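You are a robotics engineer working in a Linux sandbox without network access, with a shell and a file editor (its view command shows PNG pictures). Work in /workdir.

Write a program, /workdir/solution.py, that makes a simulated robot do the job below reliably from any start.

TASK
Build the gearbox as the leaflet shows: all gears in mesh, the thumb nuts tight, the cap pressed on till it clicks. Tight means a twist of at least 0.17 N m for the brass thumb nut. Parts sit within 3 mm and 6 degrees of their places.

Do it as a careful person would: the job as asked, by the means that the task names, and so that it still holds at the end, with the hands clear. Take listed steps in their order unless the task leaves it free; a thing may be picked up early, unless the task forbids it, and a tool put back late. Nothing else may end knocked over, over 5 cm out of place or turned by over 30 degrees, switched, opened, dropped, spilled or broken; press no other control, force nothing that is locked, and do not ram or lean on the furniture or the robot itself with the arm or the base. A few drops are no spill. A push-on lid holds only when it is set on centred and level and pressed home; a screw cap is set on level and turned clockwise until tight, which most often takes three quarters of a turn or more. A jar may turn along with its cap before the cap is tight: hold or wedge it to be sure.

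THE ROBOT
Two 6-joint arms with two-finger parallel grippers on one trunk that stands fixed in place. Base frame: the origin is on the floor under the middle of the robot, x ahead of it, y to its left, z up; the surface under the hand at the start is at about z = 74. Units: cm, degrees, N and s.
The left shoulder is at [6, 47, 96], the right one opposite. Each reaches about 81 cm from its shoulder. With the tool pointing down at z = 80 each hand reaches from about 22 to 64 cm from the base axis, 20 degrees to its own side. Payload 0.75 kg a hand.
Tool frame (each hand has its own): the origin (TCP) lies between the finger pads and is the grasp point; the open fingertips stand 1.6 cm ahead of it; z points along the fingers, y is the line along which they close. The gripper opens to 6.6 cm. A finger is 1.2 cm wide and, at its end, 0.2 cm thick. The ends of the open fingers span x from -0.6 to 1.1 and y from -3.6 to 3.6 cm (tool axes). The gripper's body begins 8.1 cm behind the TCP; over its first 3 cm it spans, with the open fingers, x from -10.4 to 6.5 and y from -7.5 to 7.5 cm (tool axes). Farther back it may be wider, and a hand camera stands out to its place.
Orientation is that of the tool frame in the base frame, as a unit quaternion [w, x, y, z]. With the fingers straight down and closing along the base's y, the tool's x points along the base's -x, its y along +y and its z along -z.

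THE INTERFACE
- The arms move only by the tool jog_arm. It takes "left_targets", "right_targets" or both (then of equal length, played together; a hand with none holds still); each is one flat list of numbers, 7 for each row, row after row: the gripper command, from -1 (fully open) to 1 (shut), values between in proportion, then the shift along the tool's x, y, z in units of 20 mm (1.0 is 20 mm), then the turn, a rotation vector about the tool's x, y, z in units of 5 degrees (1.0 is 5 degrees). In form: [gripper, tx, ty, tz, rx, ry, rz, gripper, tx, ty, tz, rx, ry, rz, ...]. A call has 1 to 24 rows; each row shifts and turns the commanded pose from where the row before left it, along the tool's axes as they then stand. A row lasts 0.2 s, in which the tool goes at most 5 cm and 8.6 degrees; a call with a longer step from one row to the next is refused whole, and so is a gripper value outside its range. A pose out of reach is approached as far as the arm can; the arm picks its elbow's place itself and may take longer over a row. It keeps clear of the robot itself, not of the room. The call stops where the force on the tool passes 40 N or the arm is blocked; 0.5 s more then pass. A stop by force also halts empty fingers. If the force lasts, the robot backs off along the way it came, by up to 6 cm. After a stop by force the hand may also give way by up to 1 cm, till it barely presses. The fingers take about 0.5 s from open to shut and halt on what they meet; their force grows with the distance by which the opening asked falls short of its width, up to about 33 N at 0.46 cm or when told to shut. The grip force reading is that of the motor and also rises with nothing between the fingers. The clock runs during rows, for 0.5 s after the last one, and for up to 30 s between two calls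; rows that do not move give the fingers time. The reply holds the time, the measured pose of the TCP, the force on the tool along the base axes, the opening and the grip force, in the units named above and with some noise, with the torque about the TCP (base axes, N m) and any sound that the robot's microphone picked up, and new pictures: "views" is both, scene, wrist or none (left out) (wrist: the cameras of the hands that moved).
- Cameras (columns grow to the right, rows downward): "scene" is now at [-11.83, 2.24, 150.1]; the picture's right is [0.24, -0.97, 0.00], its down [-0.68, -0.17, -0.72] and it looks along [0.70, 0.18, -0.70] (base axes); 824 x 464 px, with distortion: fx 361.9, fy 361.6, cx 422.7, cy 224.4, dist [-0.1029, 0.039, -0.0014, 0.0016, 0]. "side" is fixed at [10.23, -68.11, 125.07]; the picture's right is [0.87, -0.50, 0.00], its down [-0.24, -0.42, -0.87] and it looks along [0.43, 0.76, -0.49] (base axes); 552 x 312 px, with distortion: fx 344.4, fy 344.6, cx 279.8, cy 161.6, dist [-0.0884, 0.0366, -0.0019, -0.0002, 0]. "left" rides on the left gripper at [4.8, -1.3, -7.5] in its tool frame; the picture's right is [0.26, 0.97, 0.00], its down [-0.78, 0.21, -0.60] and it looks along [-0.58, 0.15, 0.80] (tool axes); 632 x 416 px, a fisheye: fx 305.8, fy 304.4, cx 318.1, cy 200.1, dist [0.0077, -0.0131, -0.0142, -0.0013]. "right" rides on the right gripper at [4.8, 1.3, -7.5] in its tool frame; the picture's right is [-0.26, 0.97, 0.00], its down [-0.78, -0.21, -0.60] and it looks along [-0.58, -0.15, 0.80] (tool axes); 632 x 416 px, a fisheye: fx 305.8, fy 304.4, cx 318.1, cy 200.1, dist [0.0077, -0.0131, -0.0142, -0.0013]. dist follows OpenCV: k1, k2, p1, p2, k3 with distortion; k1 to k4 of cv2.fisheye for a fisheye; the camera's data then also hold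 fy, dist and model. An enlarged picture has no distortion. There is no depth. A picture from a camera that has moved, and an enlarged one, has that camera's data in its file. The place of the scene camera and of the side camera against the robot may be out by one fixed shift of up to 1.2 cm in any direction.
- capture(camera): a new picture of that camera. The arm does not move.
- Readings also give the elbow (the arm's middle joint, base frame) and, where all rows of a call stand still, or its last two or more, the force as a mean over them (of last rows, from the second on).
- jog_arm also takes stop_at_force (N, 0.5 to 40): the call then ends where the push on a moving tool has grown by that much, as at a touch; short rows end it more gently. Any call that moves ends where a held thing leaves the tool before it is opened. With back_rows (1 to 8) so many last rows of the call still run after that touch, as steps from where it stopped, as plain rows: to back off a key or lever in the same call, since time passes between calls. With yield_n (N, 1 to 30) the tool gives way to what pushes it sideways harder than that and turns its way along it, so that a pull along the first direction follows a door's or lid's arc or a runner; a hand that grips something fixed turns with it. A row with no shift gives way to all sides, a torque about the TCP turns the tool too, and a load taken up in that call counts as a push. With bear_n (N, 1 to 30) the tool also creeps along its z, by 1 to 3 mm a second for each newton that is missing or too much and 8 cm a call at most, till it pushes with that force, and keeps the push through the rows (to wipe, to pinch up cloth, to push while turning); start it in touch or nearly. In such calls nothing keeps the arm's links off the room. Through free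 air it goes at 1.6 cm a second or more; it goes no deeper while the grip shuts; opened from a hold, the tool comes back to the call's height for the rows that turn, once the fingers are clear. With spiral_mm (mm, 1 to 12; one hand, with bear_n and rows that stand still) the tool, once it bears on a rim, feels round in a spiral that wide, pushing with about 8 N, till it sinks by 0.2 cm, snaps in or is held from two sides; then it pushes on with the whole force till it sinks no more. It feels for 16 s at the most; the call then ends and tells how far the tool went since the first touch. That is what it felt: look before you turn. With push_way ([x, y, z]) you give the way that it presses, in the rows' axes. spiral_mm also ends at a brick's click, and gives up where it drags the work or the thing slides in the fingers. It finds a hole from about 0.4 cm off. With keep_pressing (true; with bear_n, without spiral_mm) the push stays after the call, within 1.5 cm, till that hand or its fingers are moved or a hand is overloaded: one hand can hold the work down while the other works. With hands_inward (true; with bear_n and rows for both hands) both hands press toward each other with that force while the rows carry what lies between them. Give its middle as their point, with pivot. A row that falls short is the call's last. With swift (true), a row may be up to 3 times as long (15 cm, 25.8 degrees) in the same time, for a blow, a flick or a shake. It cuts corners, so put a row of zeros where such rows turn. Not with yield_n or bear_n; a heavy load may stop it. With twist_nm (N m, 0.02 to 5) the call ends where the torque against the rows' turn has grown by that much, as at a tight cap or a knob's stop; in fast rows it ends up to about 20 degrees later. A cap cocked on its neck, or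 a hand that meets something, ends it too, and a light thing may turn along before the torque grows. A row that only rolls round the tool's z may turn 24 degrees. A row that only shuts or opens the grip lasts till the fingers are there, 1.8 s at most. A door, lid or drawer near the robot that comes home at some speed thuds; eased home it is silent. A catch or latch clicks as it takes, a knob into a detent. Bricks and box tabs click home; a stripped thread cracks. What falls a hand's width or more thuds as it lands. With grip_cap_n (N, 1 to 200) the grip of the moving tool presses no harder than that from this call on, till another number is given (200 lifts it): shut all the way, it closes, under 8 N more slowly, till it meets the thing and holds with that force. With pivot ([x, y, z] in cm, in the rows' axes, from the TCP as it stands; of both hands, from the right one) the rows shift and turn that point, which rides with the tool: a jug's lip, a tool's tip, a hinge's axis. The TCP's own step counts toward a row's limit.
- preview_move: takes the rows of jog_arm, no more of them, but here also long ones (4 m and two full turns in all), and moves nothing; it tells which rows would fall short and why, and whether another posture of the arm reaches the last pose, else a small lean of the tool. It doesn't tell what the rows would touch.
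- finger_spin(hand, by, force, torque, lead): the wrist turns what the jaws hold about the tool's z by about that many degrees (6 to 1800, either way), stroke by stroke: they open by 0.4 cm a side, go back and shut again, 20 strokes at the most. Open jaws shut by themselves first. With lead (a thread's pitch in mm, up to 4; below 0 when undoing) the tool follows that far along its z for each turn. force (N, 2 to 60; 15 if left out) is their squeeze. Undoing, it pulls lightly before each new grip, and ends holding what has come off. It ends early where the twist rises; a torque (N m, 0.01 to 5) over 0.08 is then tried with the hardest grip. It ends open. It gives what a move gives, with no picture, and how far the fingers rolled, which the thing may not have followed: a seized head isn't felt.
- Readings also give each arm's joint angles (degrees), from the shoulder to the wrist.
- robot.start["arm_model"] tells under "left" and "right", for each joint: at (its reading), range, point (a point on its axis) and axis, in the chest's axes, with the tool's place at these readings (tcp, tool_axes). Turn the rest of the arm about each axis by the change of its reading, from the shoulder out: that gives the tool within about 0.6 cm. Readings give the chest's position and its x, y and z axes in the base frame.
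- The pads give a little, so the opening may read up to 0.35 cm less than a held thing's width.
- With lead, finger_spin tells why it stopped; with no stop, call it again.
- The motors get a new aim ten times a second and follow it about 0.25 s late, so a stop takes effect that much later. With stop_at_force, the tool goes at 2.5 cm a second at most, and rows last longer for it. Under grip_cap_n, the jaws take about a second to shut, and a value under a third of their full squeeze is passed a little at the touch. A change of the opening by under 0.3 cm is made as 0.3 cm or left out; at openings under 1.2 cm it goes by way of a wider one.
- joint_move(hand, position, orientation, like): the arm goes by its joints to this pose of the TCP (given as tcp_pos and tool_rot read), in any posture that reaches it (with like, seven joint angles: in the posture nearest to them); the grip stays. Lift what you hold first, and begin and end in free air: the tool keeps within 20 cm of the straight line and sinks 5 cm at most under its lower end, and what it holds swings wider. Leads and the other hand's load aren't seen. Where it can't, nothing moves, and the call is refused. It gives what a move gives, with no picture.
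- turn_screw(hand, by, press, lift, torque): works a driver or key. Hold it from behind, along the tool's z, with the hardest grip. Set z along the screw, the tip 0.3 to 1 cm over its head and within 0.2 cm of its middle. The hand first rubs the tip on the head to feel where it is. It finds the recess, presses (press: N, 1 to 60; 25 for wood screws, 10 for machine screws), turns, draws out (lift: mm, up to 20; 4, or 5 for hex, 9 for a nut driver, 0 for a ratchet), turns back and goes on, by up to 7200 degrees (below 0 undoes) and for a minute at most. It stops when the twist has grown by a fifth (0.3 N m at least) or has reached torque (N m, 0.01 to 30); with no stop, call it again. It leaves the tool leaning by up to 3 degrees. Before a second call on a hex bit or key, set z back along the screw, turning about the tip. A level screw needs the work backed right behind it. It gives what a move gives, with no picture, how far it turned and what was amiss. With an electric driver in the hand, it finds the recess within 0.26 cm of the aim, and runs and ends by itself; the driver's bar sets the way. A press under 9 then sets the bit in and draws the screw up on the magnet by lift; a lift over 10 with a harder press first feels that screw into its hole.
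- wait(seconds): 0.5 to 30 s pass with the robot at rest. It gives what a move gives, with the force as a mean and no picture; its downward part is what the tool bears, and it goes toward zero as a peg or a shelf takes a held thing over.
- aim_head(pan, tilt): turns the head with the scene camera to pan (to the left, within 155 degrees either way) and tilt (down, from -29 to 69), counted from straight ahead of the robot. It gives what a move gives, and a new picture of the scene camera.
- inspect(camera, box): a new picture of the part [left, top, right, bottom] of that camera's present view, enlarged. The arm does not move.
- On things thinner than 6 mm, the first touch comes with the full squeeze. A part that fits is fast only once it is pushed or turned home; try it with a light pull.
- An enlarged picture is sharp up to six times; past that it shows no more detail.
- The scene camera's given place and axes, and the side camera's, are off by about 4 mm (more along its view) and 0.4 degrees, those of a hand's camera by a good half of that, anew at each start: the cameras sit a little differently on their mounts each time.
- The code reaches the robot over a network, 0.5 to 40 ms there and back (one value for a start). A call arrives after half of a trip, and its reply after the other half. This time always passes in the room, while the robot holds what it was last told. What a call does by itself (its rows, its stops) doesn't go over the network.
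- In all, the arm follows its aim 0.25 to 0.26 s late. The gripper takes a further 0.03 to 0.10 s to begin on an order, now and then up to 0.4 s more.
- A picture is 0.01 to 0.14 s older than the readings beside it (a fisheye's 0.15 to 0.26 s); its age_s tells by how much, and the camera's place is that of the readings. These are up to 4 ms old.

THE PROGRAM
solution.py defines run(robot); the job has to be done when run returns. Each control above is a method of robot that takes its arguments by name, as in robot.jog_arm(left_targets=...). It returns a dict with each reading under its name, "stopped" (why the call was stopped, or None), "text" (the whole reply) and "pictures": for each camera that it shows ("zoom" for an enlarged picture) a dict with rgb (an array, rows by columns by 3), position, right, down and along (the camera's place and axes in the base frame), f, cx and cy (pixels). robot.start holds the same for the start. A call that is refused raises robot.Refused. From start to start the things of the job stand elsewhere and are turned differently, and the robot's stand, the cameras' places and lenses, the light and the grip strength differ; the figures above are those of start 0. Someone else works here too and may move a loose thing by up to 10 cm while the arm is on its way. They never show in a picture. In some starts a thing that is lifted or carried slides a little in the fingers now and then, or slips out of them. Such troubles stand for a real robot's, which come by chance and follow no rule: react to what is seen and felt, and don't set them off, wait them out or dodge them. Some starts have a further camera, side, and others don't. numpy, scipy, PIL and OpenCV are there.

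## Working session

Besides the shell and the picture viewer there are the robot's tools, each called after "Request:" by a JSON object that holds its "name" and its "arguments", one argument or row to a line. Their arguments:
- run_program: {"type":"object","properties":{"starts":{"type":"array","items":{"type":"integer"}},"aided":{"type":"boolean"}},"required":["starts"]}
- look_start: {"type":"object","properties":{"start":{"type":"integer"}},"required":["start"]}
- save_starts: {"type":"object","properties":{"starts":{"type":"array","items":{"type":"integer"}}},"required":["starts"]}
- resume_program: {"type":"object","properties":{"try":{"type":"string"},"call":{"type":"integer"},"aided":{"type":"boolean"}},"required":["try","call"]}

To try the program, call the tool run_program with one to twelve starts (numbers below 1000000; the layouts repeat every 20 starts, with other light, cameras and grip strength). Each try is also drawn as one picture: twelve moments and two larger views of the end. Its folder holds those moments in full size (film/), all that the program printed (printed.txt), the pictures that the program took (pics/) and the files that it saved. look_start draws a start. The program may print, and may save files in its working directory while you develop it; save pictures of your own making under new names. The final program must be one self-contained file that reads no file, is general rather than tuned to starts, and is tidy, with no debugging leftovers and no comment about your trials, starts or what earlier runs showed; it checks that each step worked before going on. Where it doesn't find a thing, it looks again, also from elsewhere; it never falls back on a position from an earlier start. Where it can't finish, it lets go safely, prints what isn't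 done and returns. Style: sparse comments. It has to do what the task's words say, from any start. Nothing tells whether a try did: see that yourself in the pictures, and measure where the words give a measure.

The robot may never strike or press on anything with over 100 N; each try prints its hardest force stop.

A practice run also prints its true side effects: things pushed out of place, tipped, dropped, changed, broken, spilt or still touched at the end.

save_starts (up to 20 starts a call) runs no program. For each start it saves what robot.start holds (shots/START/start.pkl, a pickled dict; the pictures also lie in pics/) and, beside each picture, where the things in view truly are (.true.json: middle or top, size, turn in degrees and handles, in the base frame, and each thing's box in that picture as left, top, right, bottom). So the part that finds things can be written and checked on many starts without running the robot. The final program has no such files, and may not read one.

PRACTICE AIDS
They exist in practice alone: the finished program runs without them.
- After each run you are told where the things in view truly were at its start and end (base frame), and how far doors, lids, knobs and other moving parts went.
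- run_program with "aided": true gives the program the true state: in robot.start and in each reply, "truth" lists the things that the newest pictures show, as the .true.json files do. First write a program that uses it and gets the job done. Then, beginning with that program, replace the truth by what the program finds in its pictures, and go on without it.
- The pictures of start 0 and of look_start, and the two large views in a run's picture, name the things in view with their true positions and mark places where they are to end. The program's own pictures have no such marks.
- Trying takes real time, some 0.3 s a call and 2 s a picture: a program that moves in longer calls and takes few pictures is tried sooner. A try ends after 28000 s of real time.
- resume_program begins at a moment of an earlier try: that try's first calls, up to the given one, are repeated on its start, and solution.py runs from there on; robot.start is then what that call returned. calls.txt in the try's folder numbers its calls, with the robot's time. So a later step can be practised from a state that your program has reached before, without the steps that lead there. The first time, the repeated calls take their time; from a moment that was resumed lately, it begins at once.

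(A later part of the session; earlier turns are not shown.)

```bash
cd /workdir; wc -l src/*; diff -r bak/src_061 src
```

```text
   199 src/a_geom.py
   133 src/b_parts.py
   191 src/c_view.py
   301 src/d_arm.py
   124 src/e_table.py
    67 src/f_rig.py
   562 src/g_bench.py
   606 src/h_job.py
  2183 total
diff -r bak/src_061/b_parts.py src/b_parts.py
72c72
<     crank, cap, nut = (SHAPES[kind].layers for kind in ('crank', 'cap', 'nut'))
---
>     bearing, crank, cap, nut = (SHAPES[kind].layers for kind in ('bearing', 'crank', 'cap', 'nut'))
73a74
>                 bearing=Shape(0.12, *bearing, *[Layer(0, 0.01, 'b', *face.outlines) for face in bearing]),
110c111,112
<                crank=Topple((-90, 90), (5, 0, 2.2), 1.48), cap=Topple((90, 180), 0.65 * Z, 2.0))
---
>                crank=Topple((-90, 90), (5, 0, 2.2), 1.48), cap=Topple((90, 180), 0.65 * Z, 2.0),
>                bearing=Topple((), 0.35 * Z, 2.2))
diff -r bak/src_061/e_table.py src/e_table.py
37,40c37,42
<         dark = np.uint8(self.tinted(0, 0, 180, 0, 1, 0.01, 0.45) & (self.cells[..., 0] > 48))
<         lines = cv2.HoughLinesP(dark - opened(dark, 8, 8), 1, np.pi / 360, 60, minLineLength=72, maxLineGap=5)
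<         feet = np.zeros(self.SIZE, np.uint8)
<         for u0, v0, u1, v1 in [] if lines is None else lines.reshape(-1, 4):
---
>         feet, lines = np.zeros(self.SIZE, np.uint8), []
>         for shade in (0.45, 0.55):
>             dark = np.uint8(self.tinted(0, 0, 180, 0, 1, 0.01, shade) & (self.cells[..., 0] > 48))
>             found = cv2.HoughLinesP(dark - opened(dark, 8, 8), 1, np.pi / 360, 60, minLineLength=72, maxLineGap=5)
>             lines += [] if found is None else list(found.reshape(-1, 4))
>         for u0, v0, u1, v1 in lines:
diff -r bak/src_061/g_bench.py src/g_bench.py
122a123,125
>     def missing(self, kind):
>         return len(self.of_kind(kind) + self.on_table(kind)) < COUNTS[kind]
> 
217,218c220,221
<         if sought and not self.on_table(sought):
<             taken[1:] = [(part.place, 1.0) for part in self.loose]
---
>         if sought and self.missing(sought):
>             taken[1:] = [(part.place, 3.0 if part.kind == sought else 1.0) for part in self.loose]
449c452,453
<         middle = np.r_[part.middle[:2], self.table]
---
>         lowest = apply(part.T, part.shape.corners)[:, 2].min()
>         middle = np.r_[part.middle[:2], lowest if lowest > self.table + 0.8 else self.table]
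459,461c463,465
<     def look_over(self, part):
<         """Brings a hand over a part that may have toppled and gives its tilt."""
<         over, points = np.r_[part.middle[:2], self.table + 8.5], self.obstacles()
---
>     def hover(self, place, height, sides=(0, 40, -40)):
>         """Brings a hand that high over a place on the table, turned to one of these sides, and gives its arm."""
>         over, points = np.r_[place[:2], self.table + height], self.obstacles()
463c467
<         for arm, turn, lean in product(self.arms, (0, 40, -40), LEANS + (40,)):
---
>         for arm, turn, lean in product(self.arms, sides, LEANS + (40,)):
468c472
<             raise Setback(f'the {part.kind} is out of reach')
---
>             raise Setback('no hand gets there to look')
472c476
<         return self.see_fallen(arm, part, (0,) + self.tilts(part.kind), 3)
---
>         return arm
525c529
<             tilt = self.look_over(part)
---
>             tilt = self.see_fallen(self.hover(part.middle, 8.5), part, (0,) + self.tilts(part.kind), 3)
diff -r bak/src_061/h_job.py src/h_job.py
146,148c146,147
<         for sought, aim in product((None, kind), HEAD_AIMS):
<             if not self.on_table(kind):
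<                 self.survey(aim=aim, sought=sought)
---
>         if not self.on_table(kind):
>             self.look_for(kind)
240a240,247
>     def threaded(self, arm, seat):
>         """Whether a small part has gone down its guide rather than up in the fingers."""
>         fitting = FITTINGS[self.load.kind]
>         with suppress(Setback):
>             self.in_hand(arm)
>         log(' threaded', self.load.kind, (inv(self.rig.base @ seat) @ arm.tool @ arm.held)[:3, 3])  #dbg
>         return (inv(self.rig.base @ seat) @ arm.tool @ arm.held)[2, 3] < (fitting.entry + fitting.entered) / 2
> 
258,259c265,267
<             if arm.over(goal, foot) < fitting.entered and (arm.beside(goal, foot) < stray or not fitting.release):
<                 return seat
---
>             if arm.over(goal, foot) < fitting.entered:
>                 if not fitting.release or arm.beside(goal, foot) < stray and self.threaded(arm, seat):
>                     return seat
440a449,489
>     def stray_fit(self, view, guesses, reach, level):
>         """Fits a bearing other than those on the pins to a picture."""
>         shape = FALLEN['bearing']
>         view.cover([Solid(apply(part.T, shape.corners)) for part in self.fitted], self.rig.base, 0.05)
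>         fit = view.locate([(shape, np.eye(4))], guesses, reach, [0.4, 0.4, 0.5, 6, 6, 0.01], level=level, keep=10)
>         log(' stray', level, fit.support, apply(fit.T, 0.35 * Z), tilt_of(fit.T))  #dbg
>         snap('stray', view, [(shape, np.eye(4))], fit.T)  #dbg
>         return fit
> 
>     def stray_bearing(self):
>         """A bearing that is seen from two sides to lie on the base off its pin, or None."""
>         leans = [rot(tilt * heading(a)) for tilt in range(0, 91, 15) for a in range(0, 360 if tilt else 1, 20)]
>         rests = [pose(level * Z) @ resting(FALLEN['bearing'], R) for level in (1.2, 2) for R in leans]
>         swings = [pose(R=rot(swing)) for swing in product(*[(-8, -4, 0, 4, 8)] * 2, [0])]
>         places, suspects = np.c_[np.vstack([(0, 0), circle(4.2, n=6)]), np.zeros(7)], []
>         for side in (-50, 50, 0, -50):
>             arm = self.hover(self.rig.base[:3, 3], 9, (side, side / 2))
>             view = self.see_base(arm)
>             fit = best_of(self.stray_fit(arm.look(T[:3, 3], 2.6), [T @ swing for swing in swings], 0.6, False)
>                           for T in suspects)
>             truth_near('bearing', self.rig.base[:2, 3])  #dbg
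>             if fit.support > 0.45 and min(norm(apply(inv(self.rig.base), fit.T[:3, 3])[:2] - p) for p in PINS) > 0.5:
>                 return Part('bearing', settled(fit.T))
>             fits = [self.stray_fit(view, [pose(p) @ T for T in rests], 2.4, True) for p in apply(self.rig.base, places)]
>             suspects = [fit.T for fit in fits if fit.support > 0.45]
> 
>     def look_for(self, kind):
>         """Seeks a missing part from other sides; a bearing that lies loose on the base is put back on the table."""
>         for sought, aim in product((None, kind), HEAD_AIMS):
>             if self.missing(kind):
>                 self.survey(aim=aim, sought=sought)
>         part = kind == 'bearing' and self.missing(kind) and self.stray_bearing()
>         if part:
>             print('a bearing lies loose on the base')
>             self.loose.append(part)
>             if tilt_of(part.T) < 12:
>                 self.relay(part, self.rig.base[:3, 3])
>             else:
>                 self.turn_over(part, tilt_of(part.T))
>             self.survey()
> 
444,445d492
<         if sum(part.kind == kind for part in self.loose + self.fitted) == COUNTS[kind]:
<             self.pending = None
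447a495,499
>         if self.pending and self.missing(kind):
>             if self.check(self.revisit(self.pending).arm, self.pending, self.seat) == np.inf:
>                 self.look_for(kind)
>         if not self.missing(kind):
>             self.pending = None
```

```bash
cd /workdir; cat src/h_job.py
```

```text
# The seat's height on the base; over it, where a part meets its guide, counts as entered, is let go and counts as home;
# how far it may stray on the way down; the opening and the height on the part for pressing it home.
Fitting = namedtuple('Fitting', 'seat entry entered release home stray press_gap press_height')
FITTINGS = dict(bearing=Fitting(1.33, 1.42, 1.1, 0.55, 0.17, 0.5, 1.25, 0.7),
                ring=Fitting(1.2, 2.5, 0.6, 0, 0.17, 0.6, 0.0, 1.19),
                planet=Fitting(1.3, 1.15, 0.45, 0, 0.23, 0.27, 1.2, 2.3),
                sun=Fitting(1.3, 1.25, 0.45, 0, 0.23, 0.25, 0.0, 7.2),
                cover=Fitting(2.5, 2.95, 1.6, 0, 0.17, 0.6, 3.0, 2.2),
                nut=Fitting(4.7, 1.15, 0.85, 0.55, 0.3, 0.27, 0, 0),
                crank=Fitting(6.7, 1.05, 0.45, 0, 0.3, 0.5, 1.8, 0.95),
                cap=Fitting(7.7, 0.8, 0.55, 0.3, 0.05, 0.45, 0.7, 1.3))
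FOOTPRINT = [np.c_[box(*limits), np.zeros(4)] for limits in ((-7.1, 7.1, -7.1, 7.1), (-10.1, -7, -2, 2))]
STEPS = ['bearing'] * 4 + ['ring'] + ['planet'] * 3 + ['sun', 'cover'] + ['nut'] * 3 + ['crank', 'cap']
PUSH_FITS = ('bearing', 'cap')
TIGHT, PITCH, NUT_GAP = 0.17, 0.1, 3.05


def leading_corner(T):
    """The point of the fingertips that touches first when the tool comes down at the pose T."""
    return PINCH - 0.5 * X * np.clip(T[2, 0] / 0.09, -1, 1)


def sweep(arm, stud, stroke):
    """Points around the space that a hand over `stud` takes up while it rolls between the two angles of `stroke`."""
    motor = polar(13.5, arm.azimuth(stud) - np.linspace(stroke[0] - 22, stroke[1] + 22, 30))
    rings = [(circle(r, n=48), z) for r, z in ((5, 4), (7, 6), (10, 8), (10, 10.5), (10, 13), (9, 16), (9, 19), (9, 23))]
    return stud + np.array([np.r_[p, z] for ring, z in rings + [(motor, z) for z in (10, 13, 16, 19)] for p in ring])


class Job(Bench):
    """The steps of the leaflet."""
    phase, clicks, station = 30, 0, None

    @property
    def heard(self):
        return sum(arm.clicks for arm in self.arms)

    def swept(self, station):
        return [np.vstack([apply(self.rig.base, outline), apply(station, outline)]) for outline in FOOTPRINT]

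    def in_the_way(self, station):
        areas = self.swept(station)
        return [part for part in self.loose if min(outside(area, part.points).min() for area in areas) < 1.2]

    def choose_station(self, anew):
        """A place for the base between the arms, where every stud can be reached from straight above."""
        base, fixed, options = self.rig.base, np.vstack([self.strip, self.clutter]), []
        front = self.chart.cells[self.top][:, 0].min()
        for place in [base[:3, 3]] + [(x, y, self.table) for x in range(32, 46) for y in range(-12, 13)]:
            station = pose(place, base[:3, :3])
            studs = np.min([arm.distance(apply(station, np.c_[STUDS, np.zeros(3)])) for arm in self.arms], 0)
            cost = 0.5 * effort(studs + 7).sum() + max(studs.max() - 56, 0) ** 2 + min(3 * max(abs(place[1]) - 2, 0), 15)
            shift = norm(station[:3, 3] - base[:3, 3])
            if anew and shift < 2:
                continue
            far = [arm.distance(station[:3, 3]) for arm in self.arms]
            for part in self.loose:
                direct = min(effort(max(d, arm.distance(part.place))) for d, arm in zip(far, self.arms))
                cost += 0.4 * min(direct, 2.5 + effort(min(far)))
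            cost += 10 * max(0.8 - min(outside(area, fixed).min() for area in self.swept(station)), 0)
            cost += sum(1.2 + 0.5 * part.shape.radius for part in self.in_the_way(station))
            options.append((cost + 3 * max(front + 6 - place[0], 0) + 0.08 * shift + 3.0 * (shift > 0), station))
        log('station', [(round(c, 1), T[:2, 3].round(1).tolist()) for c, T in sorted(options, key=cheapest)[:3]])  #dbg
        return min(options, key=cheapest)[1]

    def drag(self, station):
        """Tows the base by the post that leads the way or by the sun's shaft, or part of the way by its tab."""
        base, near, others = self.rig.base, self.obstacles(), self.surroundings()
        way = station[:3, 3] - base[:3, 3]
        handles = [(pose(np.r_[p, 2.2], yaw=a), 1.29, 1.0) for p in STUDS for a in range(0, 360, 15)]
        handles += [(pose((-9.6, 0, 1.8), yaw=a), 0.85, min(1, 4 / norm(way))) for a in (90, -90)]
        handles += [(sun.T @ grip, WIDTHS['sun'], 1.0) for sun in self.of_kind('sun') for grip in turns(pose(4.6 * Z), 0)]
        options = []
        for grip, width, share in handles:
            lever = base[:3, :3] @ grip[:3, 3]
            skew = abs(np.cross(lever, way)[2]) / norm(way) / 4 + (lever @ way < -norm(way))
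            for arm in self.arms:
                for lean in LEANS + (35, 40):
                    hand = hand_on(grip @ pose(lean / 60 * X), lean)
                    cost = skew + 0.4 * (lean / 20) ** 2 + self.strain(arm, base @ hand, width + 1.3, near)
                    if cost < 30:
                        cost += self.strain(arm, pose(share * way) @ base @ hand, width + 1.0, others)
                        options.append((cost, arm, hand, width, min(share, 7 / norm(way)) if lean > 14 else share))
        if not options:
            raise Setback('the base is out of reach')
        cost, arm, hand, width, share = min(options, key=cheapest)
        log('DRAG', cost, arm.side, 'lean', tilt_of(-hand), 'width', width, way)  #dbg
        self.use(arm)
        arm.grip = 1 - (width + 1.3) / 3.3
        self.travel(arm, pose(5.5 * Z) @ base @ hand)
        self.see_base(arm)
        self.take(arm, self.rig.base @ hand, width)
        held, goal = inv(arm.tool) @ self.rig.base, pose(share * way) @ arm.tool
        self.rig.loosen(0.5, 5)
        try:
            arm.move(goal, pace=1.0)
            for _ in range(2):
                arm.shift((apply(goal, PINCH) - apply(arm.tool, PINCH)) * (1, 1, 0), 2)
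        finally:
            self.rig.state[30:32] = (arm.tool @ held)[:2, 3]
        self.release(arm)
        self.see_base(arm)

    def place_base(self, anew=False):
        for _ in range(12):
            station = self.choose_station(anew)
            if norm(station[:3, 3] - self.rig.base[:3, 3]) < 0.1:
                self.station = station[:3, 3]
                return
            blockers = self.in_the_way(station)
            for part in sorted(blockers, key=lambda part: -part.shape.height):
                self.set_upright(part)
                if not self.relay(part, station[:3, 3], self.swept(station)):
                    raise Setback(f'there is no place for the {part.kind}')
            if not blockers:
                self.drag(station)
                anew = False
            self.survey()
        raise Setback('the base does not get within reach')

    def seats(self, kind):
        """The poses on the base that the next part of this kind may take."""
        places, yaw, period = [(0, 0)], 0, PERIODS[kind]
        if kind == 'bearing':
            places = PINS
        elif kind == 'planet':
            places, yaw = PINS[1:], 15 - 3 * yaw_of(self.of_kind('ring')[0].T)
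        elif kind == 'sun':
            phases = [15 - yaw_of(planet.T) for planet in self.of_kind('planet')]
            yaw, period = phases[0] + np.mean([wrap(phase - phases[0], 30) for phase in phases]), 30
        elif kind == 'cover':
            yaw = 30
        elif kind == 'nut':
            places = STUDS
        elif kind in ('crank', 'cap'):
            sun = self.of_kind('sun')[0].T
            places, yaw, period = [apply(sun, 6.5 * Z)[:2]], yaw_of(sun) + self.phase, 60 if kind == 'crank' else 0
        vacant = [p for p in places if all(norm(part.place[:2] - p) > 1 for part in self.of_kind(kind))]
        return [T for p in vacant for T in turns(pose(np.r_[p, FITTINGS[kind].seat], yaw=yaw), period)]

    def fetch(self, kind):
        """Picks up the next part of a kind and holds it over its seat. Gives the arm and that seat."""
        targets = [self.rig.base @ seat for seat in self.seats(kind)]
        if not self.on_table(kind):
            self.look_for(kind)
        if not self.on_table(kind):
            raise Setback(f'no {kind} is to be seen')
        part = min(self.on_table(kind), key=lambda part: norm(part.place - self.rig.base[:3, 3]))
        self.set_upright(part)
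        goal = min(targets, key=lambda T: norm(T[:3, 3] - part.place))[:3, 3]
        for bound in (3.5, 7, 12, np.inf):
            plan = self.plan(part, targets)
            log('plan', kind, plan.cost)  #dbg
            if plan.cost < bound + 2 * (kind == 'ring') or bound == np.inf or not self.relay(part, goal):
                break
        if plan.cost > 15:
            raise Setback(f'the {kind} is out of reach')
        seat = inv(self.rig.base) @ plan.target
        self.pick(part, plan)
        clear = FITTINGS[kind].entry + 2.4
        if kind in ('ring', 'cover', 'crank'):
            clear = max(clear, self.height() - seat[2, 3] + 1.5)
        self.travel(plan.arm, pose(clear * Z) @ plan.target @ inv(plan.arm.held))
        return plan.arm, seat

    def height(self):
        return max(T[2, 3] + shape.height for shape, T in self.assembly)

    def measure(self, view, part, extra=(), lifts=()):
        """Fits a part that is on the base, perhaps lifted or cocked, to the picture. Gives the share of its edges found."""
        base, period = self.rig.base, PERIODS[part.kind]
        others = [(shape, base @ T) for shape, T in self.assembly if T is not part.T] + list(extra)

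        def best(guesses, *sigma):
            fits = [view.refine(alone(part.kind), T, sigma + (5 if period else 0.01,), others) for T in guesses]
            return max(fits, key=lambda fit: fit.support)

        raised = [base @ pose(lift * Z) @ part.T for lift in lifts or [0]]
        sways = [0.24 * heading(a) for a in range(0, 360, 60) if part.kind in ('crank', 'cap')]
        turned = [pose(yaw=a) for a in (np.linspace(-1, 1, 5) * min(0.4 * period, 12) if period else [0])]
        guesses = [T @ turn for T in raised for turn in turned] + [T @ pose(sway) for T in raised for sway in sways]
        play = 0.1 if sways else 0.05
        fit = best(guesses, play, play, 0.5 if lifts else 0.03, 30 * play, 30 * play)
        if lifts and fit.support < 0.5:
            cocked = [pose(R=rot(tilt * heading(a))) for tilt in (3.5, 8, 16) for a in range(0, 360, 60)]
            other = best([T @ tilt for T in raised for tilt in cocked], 0.08, 0.08, 0.5, 4, 4)
            fit = other if other.support > fit.support + 0.04 else fit
        log(' measure', part.kind, fit.support, offset(inv(base @ part.T) @ fit.T))  #dbg
        snap('m' + part.kind, view, alone(part.kind), fit.T, others)  #dbg
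        if fit.support > 0.3:
            part.T = inv(base) @ fit.T
        return fit.support

    def see_shaft(self):
        """Measures where the top of the sun's shaft is and, while it is bare, how its hexagon is turned."""
        sun, = self.of_kind('sun')
        self.revisit(Part('cap', pose(apply(sun.T, 6.4 * Z))))
        self.see_base(self.busy)
        T, shaft = self.rig.base @ sun.T, [(SHAFT, pose(-5.4 * Z))]
        cranks = [(crank.shape, self.rig.base @ crank.T) for crank in self.of_kind('crank')]
        view = self.busy.look(apply(T, 6.3 * Z), 2.0)
        guesses = [T @ pose(5.4 * Z, yaw=a) for a in ([0] if cranks else range(0, 60, 5))]
        fit = view.locate(shaft, guesses, 0.7, [0.1, 0.1, 0.03, 1, 1, 5], cranks, level=True, keep=6)
        log(' shaft', fit.support, offset(inv(guesses[0]) @ fit.T))  #dbg
        snap('shaft', view, shaft, fit.T, cranks)  #dbg
        if fit.support > 0.3:
            top = inv(self.rig.base) @ fit.T
            sun.T = pose(np.r_[apply(top, Z)[:2], FITTINGS['sun'].seat], yaw=yaw_of(top))

    def aim(self, arm, seat):
        """Looks at the load and the base. Gives the load's seat and the tool's pose for it."""
        kind = self.load.kind
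        self.in_hand(arm)
        load = [(self.load.shape, arm.tool @ arm.held)]
        view = self.see_base(arm, load)
        for mate in self.of_kind(dict(planet='ring', sun='planet').get(kind)):
            self.measure(view, mate, load)
        seat = min(self.seats(kind), key=lambda T: norm(difference(T, seat) * np.repeat([20, 1], 3)))
        goal = self.rig.base @ seat @ inv(arm.held)
        if tilt_of(inv(arm.tool) @ goal) > 12 and self.strain(arm, goal, arm.gap + 0.7, self.obstacles(self.load)) > 12:
            raise Setback(f'the {kind} has turned in the fingers')
        return seat, goal

    def draw_back(self, arm, height):
        """Lifts the load off the base. A push fit that brings the base along is set down again, and False is given."""
        low = arm.tool
        arm.relax()
        arm.rise(height)
        try:
            if self.load.kind in PUSH_FITS:
                self.see_base(arm, [(self.load.shape, arm.tool @ arm.held)])
        except Setback:
            log(' STUCK')  #dbg
            arm.lower(low, arm.held[:3, 3], 6, 0.6, np.inf)
            return False
        return True

    def threaded(self, arm, seat):
        """Whether a small part has gone down its guide rather than up in the fingers."""
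        fitting = FITTINGS[self.load.kind]
        with suppress(Setback):
            self.in_hand(arm)
        log(' threaded', self.load.kind, (inv(self.rig.base @ seat) @ arm.tool @ arm.held)[:3, 3])  #dbg
        return (inv(self.rig.base @ seat) @ arm.tool @ arm.held)[2, 3] < (fitting.entry + fitting.entered) / 2

    def insert(self, arm, seat):
        """Lowers the load onto its seat, drawing back and aiming anew where it does not enter."""
        kind = self.load.kind
        fitting = FITTINGS[kind]
        for tried in range(7):
            above, stray = arm.tool, fitting.stray + 0.01 * tried
            seat, goal = self.aim(arm, seat)
            foot, entry = arm.held[:3, 3], fitting.entry * Z
            if kind == 'cover' and tried % 2 == 0:
                entry = entry + self.rig.base[:3, :2] @ self.of_kind('sun')[0].place[:2] * 0.7
            elif kind == 'planet':
                entry = entry - self.rig.base[:3, :2] @ seat[:2, 3] * 0.015
            arm.line_up(pose(entry) @ goal, foot, 0.05)
            arm.dip(pose(entry) @ goal, foot, 0.08, 0.25)
            force, stride = (9, 0.3) if fitting.release else (6, 0.4)
            with suppress(Setback):
                arm.lower(pose(fitting.release * Z) @ goal, foot, force, stride, stray)
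            if arm.over(goal, foot) < fitting.entered:
                if not fitting.release or arm.beside(goal, foot) < stray and self.threaded(arm, seat):
                    return seat
            log(' NOT IN')  #dbg
            self.phase += 20 * (kind == 'crank')
            if not self.draw_back(arm, above[2, 3] - arm.tool[2, 3]):
                return seat
        raise Setback(f'the {kind} does not go in')

    def press(self, arm, part, seat, beyond):
        """Presses a part home with the fingertips."""
< truncated lines 276-306 >
...r way in helper.azimuth(spot) + np.arange(-75, 76, 15) if norm(spot - stud) > 6.5 else []:
                for lean, roll in product((30, 38, 46, 54), range(-150, 151, 30)):
                    touch = pose(spot, tool_down(way, lean)) @ pose(yaw=roll)
                    touch = touch @ pose(-leading_corner(touch))
                    low = min(apply(touch, solid.corners)[:, 2].min() for solid in PALM) - self.table
                    back = pose(7 * Z + 5 * (spot - stud) / norm(spot - stud)) @ touch
                    options.append((max(3 - low, 0) ** 2 + lean / 40, back, touch))
        best = (np.inf, None, None, None)
        for length in (167, 143, 119, 95):
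            stroke = (-160, length - 160) if arm.side == 'left' else (160 - length, 160)
            points = np.vstack([self.obstacles(), sweep(arm, stud, stroke)])
            for cost, back, touch in options:
                cost += (167 - length) / 70
                for T in (pose(0.5 * Z) @ touch, pose(2 * Z) @ touch, back):
                    cost += self.strain(helper, T, 0, points) if cost < best[0] else 0
                if cost < best[0]:
                    best = cost, back, touch, stroke
        return best

    def steady(self, helper, back, touch):
        """Holds the base down with the free hand."""
        helper.grip, corner = 1.0, leading_corner(touch)
        self.travel(helper, back)
        helper.line_up(touch, corner, 0.12, 0.7)
        helper.dip(touch, corner, 0.15, 0)
        if helper.lower(pose(-0.6 * Z) @ touch, corner, 9, 0.3) < 0.1:
            raise Setback('the free hand missed the ring')

    def run_down(self, arm, stroke, due, level, twist):
        """Turns the nut stroke by stroke, gently toward the end, until it resists. Gives the turn that is still due."""
        while due > -720:
            arm.regrip(stroke[0], NUT_GAP)
            sunk = level - arm.tool[2, 3]
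            if abs(arm.gap - WIDTHS['nut']) > 0.35 or sunk > 0.55:
                raise Setback('the fingers lost the nut')
            try:
                arm.jog(arm.roll_rows(stroke[1], 23.9 if due > 520 else 8), twist_nm=twist)
            except Setback as stop:
                if 'torque' not in str(stop):
                    raise
                return due - (arm.q[5] * arm.chain.hand_of_roll - stroke[0])
            due -= np.ptp(stroke)
            log(' stroke', due, arm.gap, arm.reply[arm.side + '_wrist_torque'][2], arm.tool[:3, 3], arm.reply[arm.partner.side + '_contact_force'])  #dbg
            if abs(sunk) > 0.15:
                arm.shift(np.clip(sunk, -0.25, 0.25) * Z)
        return due

    def wring(self, arm):
        """Turns the nut on in small steps until it is well tight. Gives the twist that it bore."""
        idle, torques = np.mean([arm.creep(2) for _ in range(4)]), [0]
        arm.shut()
        for _ in range(15):
            torques.append(arm.creep(3) - idle)
            twist = np.mean(sorted(torques)[-2:])
            if twist > TIGHT + 0.08 or twist > max(TIGHT + 0.04, torques[-1] + 0.08):
                break
        log(' twist', idle, np.array(torques), arm.gap, arm.reply[arm.side + '_finger_force'], arm.tool[:3, 3], arm.reply[arm.partner.side + '_contact_force'])  #dbg
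        gripped = abs(arm.gap - WIDTHS['nut']) < 0.35
        arm.open(NUT_GAP)
        if not gripped:
            raise Setback('the fingers lost the nut')
        return twist

    def access(self, nut, seat):
        """The cost, the hand that turns, the one that holds, the latter's two poses and the stroke."""
        stud, points, options = (self.rig.base @ seat)[:3, 3], self.obstacles(nut), []
        for arm, helper in (self.arms, self.arms[::-1]):
            cost = self.strain(arm, pose(stud + (0.7 + TIP) * Z, tool_down(arm.azimuth(stud))), NUT_GAP, points)
            if cost < 10:
                more, *way = self.way_in(helper, arm, stud)
                options.append((cost + more, arm, helper, *way))
        return min(options, key=cheapest, default=[np.inf] * 6)

    def tighten(self, nut, seat):
        """Screws a nut home with one hand while the other holds the base."""
        cost, arm, helper, back, touch, stroke = self.access(nut, seat)
        if cost > 22:
            self.place_base(anew=True)
            raise Setback('the hands could not get at the nut')
        log('STEADY', cost, arm.side, stroke, apply(touch, PINCH), tilt_of(-touch), helper.chain.wrist(touch))  #dbg
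        planned, lift = self.rig.base, max(nut.place[2] - seat[2, 3], 0)
        stud = (planned @ seat)[:3, 3]
        around = pose(stud + (max(lift + 0.2, 0.7) + TIP) * Z, tool_down(arm.azimuth(stud))) @ pose(-0.1 * X)
        self.use(arm)
        arm.grip = 1 - (NUT_GAP + 0.5) / 3.3
        self.travel(arm, pose(4.5 * Z) @ around)
        self.see_base(arm)
        moved = self.rig.base @ inv(planned)
        self.take(arm, moved @ around, WIDTHS['nut'], 1.6)
        arm.relax()
        arm.regrip(np.mean(stroke), NUT_GAP)
        self.steady(helper, moved @ back, moved @ touch)
        pressing, due = helper.command, lift / PITCH * 360
        for tried in range(6):
            if tried or lift > 0.05:
                due = self.run_down(arm, stroke, due, (moved @ around)[2, 3], 0.09 + 0.015 * tried) - 45
            arm.open(NUT_GAP)
            if arm.tool[2, 3] - TIP < stud[2] + 0.45:
                arm.move(pose(0.5 * Z) @ arm.tool)
            helper.send([pressing])
            arm.jog(arm.roll_rows(np.mean(stroke) - 30))
            twist = self.wring(arm)
            if twist > TIGHT + 0.04 or due < -720:
                break
        helper.relax()
        helper.move(pose(1.5 * Z) @ helper.tool, moved @ back)
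        self.travel(helper, self.rest_pose(helper))
        arm.rise(4.5)
        arm.jog(arm.roll_rows(0))
        if self.check(arm, nut, seat) > FITTINGS['nut'].home or twist < TIGHT + 0.04:
            raise Setback('the nut is not tight')
        print(f'nut tightened to {twist:.2f} N m')
        self.withdraw()

    def revisit(self, part):
        """Brings a hand over a part that has been put on the base."""
        there = self.rig.base @ part.T
        plan = self.plan(Part(part.kind, there), [there])
        if plan.arm is None:
            raise Setback(f'the {part.kind} is out of reach')
        self.use(plan.arm)
        plan.arm.grip = 1 - (plan.width + 1.3) / 3.3
        self.travel(plan.arm, pose(4.5 * Z) @ there @ plan.hand)
        return plan

    def deposit(self, arm, seat):
        self.clicks, self.seat, self.pending = self.heard, seat, Part(self.load.kind, seat)
        self.pending.origin = self.load.origin
        self.seat = self.insert(arm, seat)
        self.pending.T = inv(self.rig.base) @ arm.tool @ arm.held
        self.loose.remove(self.load)
        self.release(arm)

    def retake(self, part, plan):
        """Lifts a part that has not found its seat."""
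        self.take(plan.arm, pose(0.2 * Z) @ self.rig.base @ part.T @ plan.hand, plan.width, 1.8)
        self.grasped(plan, Part(part.kind, self.rig.base @ part.T))
        self.load.origin = part.origin
        if not self.draw_back(plan.arm, FITTINGS[part.kind].entry + 2):
            self.release(plan.arm)
            raise Setback(f'the {part.kind} sticks')
        self.loose.append(self.load)

    def stray_fit(self, view, guesses, reach, level):
        """Fits a bearing other than those on the pins to a picture."""
        shape = FALLEN['bearing']
        view.cover([Solid(apply(part.T, shape.corners)) for part in self.fitted], self.rig.base, 0.05)
        fit = view.locate([(shape, np.eye(4))], guesses, reach, [0.4, 0.4, 0.5, 6, 6, 0.01], level=level, keep=10)
        log(' stray', level, fit.support, apply(fit.T, 0.35 * Z), tilt_of(fit.T))  #dbg
        snap('stray', view, [(shape, np.eye(4))], fit.T)  #dbg
        return fit

    def stray_bearing(self):
        """A bearing that is seen from two sides to lie on the base off its pin, or None."""
        leans = [rot(tilt * heading(a)) for tilt in range(0, 91, 15) for a in range(0, 360 if tilt else 1, 20)]
        rests = [pose(level * Z) @ resting(FALLEN['bearing'], R) for level in (1.2, 2) for R in leans]
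        swings = [pose(R=rot(swing)) for swing in product(*[(-8, -4, 0, 4, 8)] * 2, [0])]
        places, suspects = np.c_[np.vstack([(0, 0), circle(4.2, n=6)]), np.zeros(7)], []
        for side in (-50, 50, 0, -50):
            arm = self.hover(self.rig.base[:3, 3], 9, (side, side / 2))
            view = self.see_base(arm)
            fit = best_of(self.stray_fit(arm.look(T[:3, 3], 2.6), [T @ swing for swing in swings], 0.6, False)
                          for T in suspects)
            truth_near('bearing', self.rig.base[:2, 3])  #dbg
            if fit.support > 0.45 and min(norm(apply(inv(self.rig.base), fit.T[:3, 3])[:2] - p) for p in PINS) > 0.5:
                return Part('bearing', settled(fit.T))
            fits = [self.stray_fit(view, [pose(p) @ T for T in rests], 2.4, True) for p in apply(self.rig.base, places)]
            suspects = [fit.T for fit in fits if fit.support > 0.45]

    def look_for(self, kind):
        """Seeks a missing part from other sides; a bearing that lies loose on the base is put back on the table."""
        for sought, aim in product((None, kind), HEAD_AIMS):
            if self.missing(kind):
                self.survey(aim=aim, sought=sought)
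        part = kind == 'bearing' and self.missing(kind) and self.stray_bearing()
        if part:
            print('a bearing lies loose on the base')
            self.loose.append(part)
            if tilt_of(part.T) < 12:
                self.relay(part, self.rig.base[:3, 3])
            else:
                self.turn_over(part, tilt_of(part.T))
            self.survey()

    def fit(self, kind):
        """Puts the next part of a kind on the base, unless one is there already, and brings it home."""
        entered, home = FITTINGS[kind].entered, FITTINGS[kind].home
        if norm(self.rig.base[:3, 3] - self.station) > 6:
            self.place_base()
        if self.pending and self.missing(kind):
            if self.check(self.revisit(self.pending).arm, self.pending, self.seat) == np.inf:
                self.look_for(kind)
        if not self.missing(kind):
            self.pending = None
        if self.pending is None:
            if kind in ('cover', 'crank', 'cap'):
                self.see_shaft()
            self.deposit(*self.fetch(kind))
        else:
            plan = self.revisit(self.pending)
            if self.check(plan.arm, self.pending, self.seat) > entered + 0.25:
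                self.retake(self.pending, plan)
                self.deposit(plan.arm, self.seat)
        arm, part, seat = self.busy, self.pending, self.seat
        lift = self.check(arm, part, seat)
        if lift > entered + 0.25:
            raise Setback(f'the {kind} is not on its seat')
        if kind == 'nut':
            self.tighten(part, seat)
        else:
            for beyond in (-0.05, 0, 0.1, 0.2, 0.3):
                if lift == np.inf or (self.heard > self.clicks if kind == 'cap' else lift < home):
                    break
                self.press(arm, part, seat, beyond)
                lift = self.check(arm, part, seat)
            if lift > home + 0.08 and not (kind == 'cap' and self.heard > self.clicks):
                raise Setback(f'the {kind} does not go home')
        self.fitted.append(part)
        self.pending = None

    def ease_over(self, side):
        """Pushes the cap past the middle from that side with the shut fingers, and lets it back slowly."""
        frame, points = pose(FITTINGS['cap'].seat * Z, yaw=side), self.obstacles()
        options = []
        for arm, turn, lean in product(self.arms, (90, -90, 75, -75, 105, -105), LEANS):
            hand = hand_on(pose((2.0, 0, 0.7), yaw=turn), lean)
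            cost = self.strain(arm, self.rig.base @ frame @ hand, 0, points) + (lean / 20) ** 2 + 4 * abs(hand[1, 1])
            options.append((cost, arm, hand))
        cost, arm, hand = min(options, key=cheapest)
        if cost > 20:
            raise Setback('the cap is out of reach')
        log('EASE', side, cost, arm.side, tilt_of(-hand))  #dbg
        self.use(arm)
        arm.grip = 1.0
        self.travel(arm, pose(4.5 * Z) @ self.rig.base @ frame @ hand)
        self.see_base(arm)
        frame = self.rig.base @ frame
        arm.line_up(frame @ hand, PINCH, 0.09, 1.3)
        arm.dip(frame @ hand, PINCH, 0.12, -0.05)
        for _ in range(12):
            out, _, up = apply(inv(frame) @ arm.tool, PINCH)
            more = out + 0.48 * up - 1.42
            log('    ease', more, out, up)  #dbg
            if more < 0.04:
                break
            arm.shift(-min(0.6 * more + 0.03, 0.25) * frame[:3, 0])
        arm.move(pose(Z + 0.4 * frame[:3, 0]) @ arm.tool, pace=0.06)
        log('    left', apply(inv(frame) @ arm.tool, PINCH))  #dbg
        arm.rise(3.5)

    def straighten(self):
        """Sets the shaft upright where it has tipped over within its play."""
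        cap, = self.of_kind('cap')
        self.revisit(cap)
        for tried in range(5):
            cap.T = pose(FITTINGS['cap'].seat * Z)
            if self.measure(self.see_base(self.busy), cap) < 0.4:
                raise Setback('the cap is not on its seat')
            truth('cap'); log(' lean', cap.place, norm(cap.place[:2]))  #dbg
            if norm(cap.place[:2]) < 0.15 + 0.015 * tried:
                return
            self.ease_over(bearing_of(cap.place))
        raise Setback('the shaft leans')

    def attempt(self, step, *kinds):
        """Does a step, and after a setback clears the hands, looks anew and tries again; later also for toppled parts."""
        self.shunned = []
        for tried in range(10):
            try:
                self.dropped.update(kinds if tried > 2 else ())
                if tried:
                    self.withdraw()
                    if self.head_error is not None:
                        self.survey()
                return step(*kinds)
            except (Setback, self.robot.Refused, ValueError) as setback:
                print('setback:', setback)
                self.shunned += [self.errand] if self.errand else []
                log('SETBACK', setback)  #dbg
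        raise Setback('it failed again and again')

    def build(self):
        self.attempt(self.start)
        self.attempt(self.place_base)
        checkpoint(self, 'base')  #dbg
        for kind in STEPS:
            self.attempt(self.fit, kind)
            checkpoint(self, kind)  #dbg
        self.attempt(self.straighten)


def run(robot):
    job = Job(robot)
    try:
        job.build()
        print('the gearbox is built')
    except Exception as reason:
        print(f'not done ({reason}):', ', '.join(STEPS[len(job.fitted):]) or 'setting the shaft upright')
    finally:
        with suppress(Setback, robot.Refused):
            job.withdraw()
```

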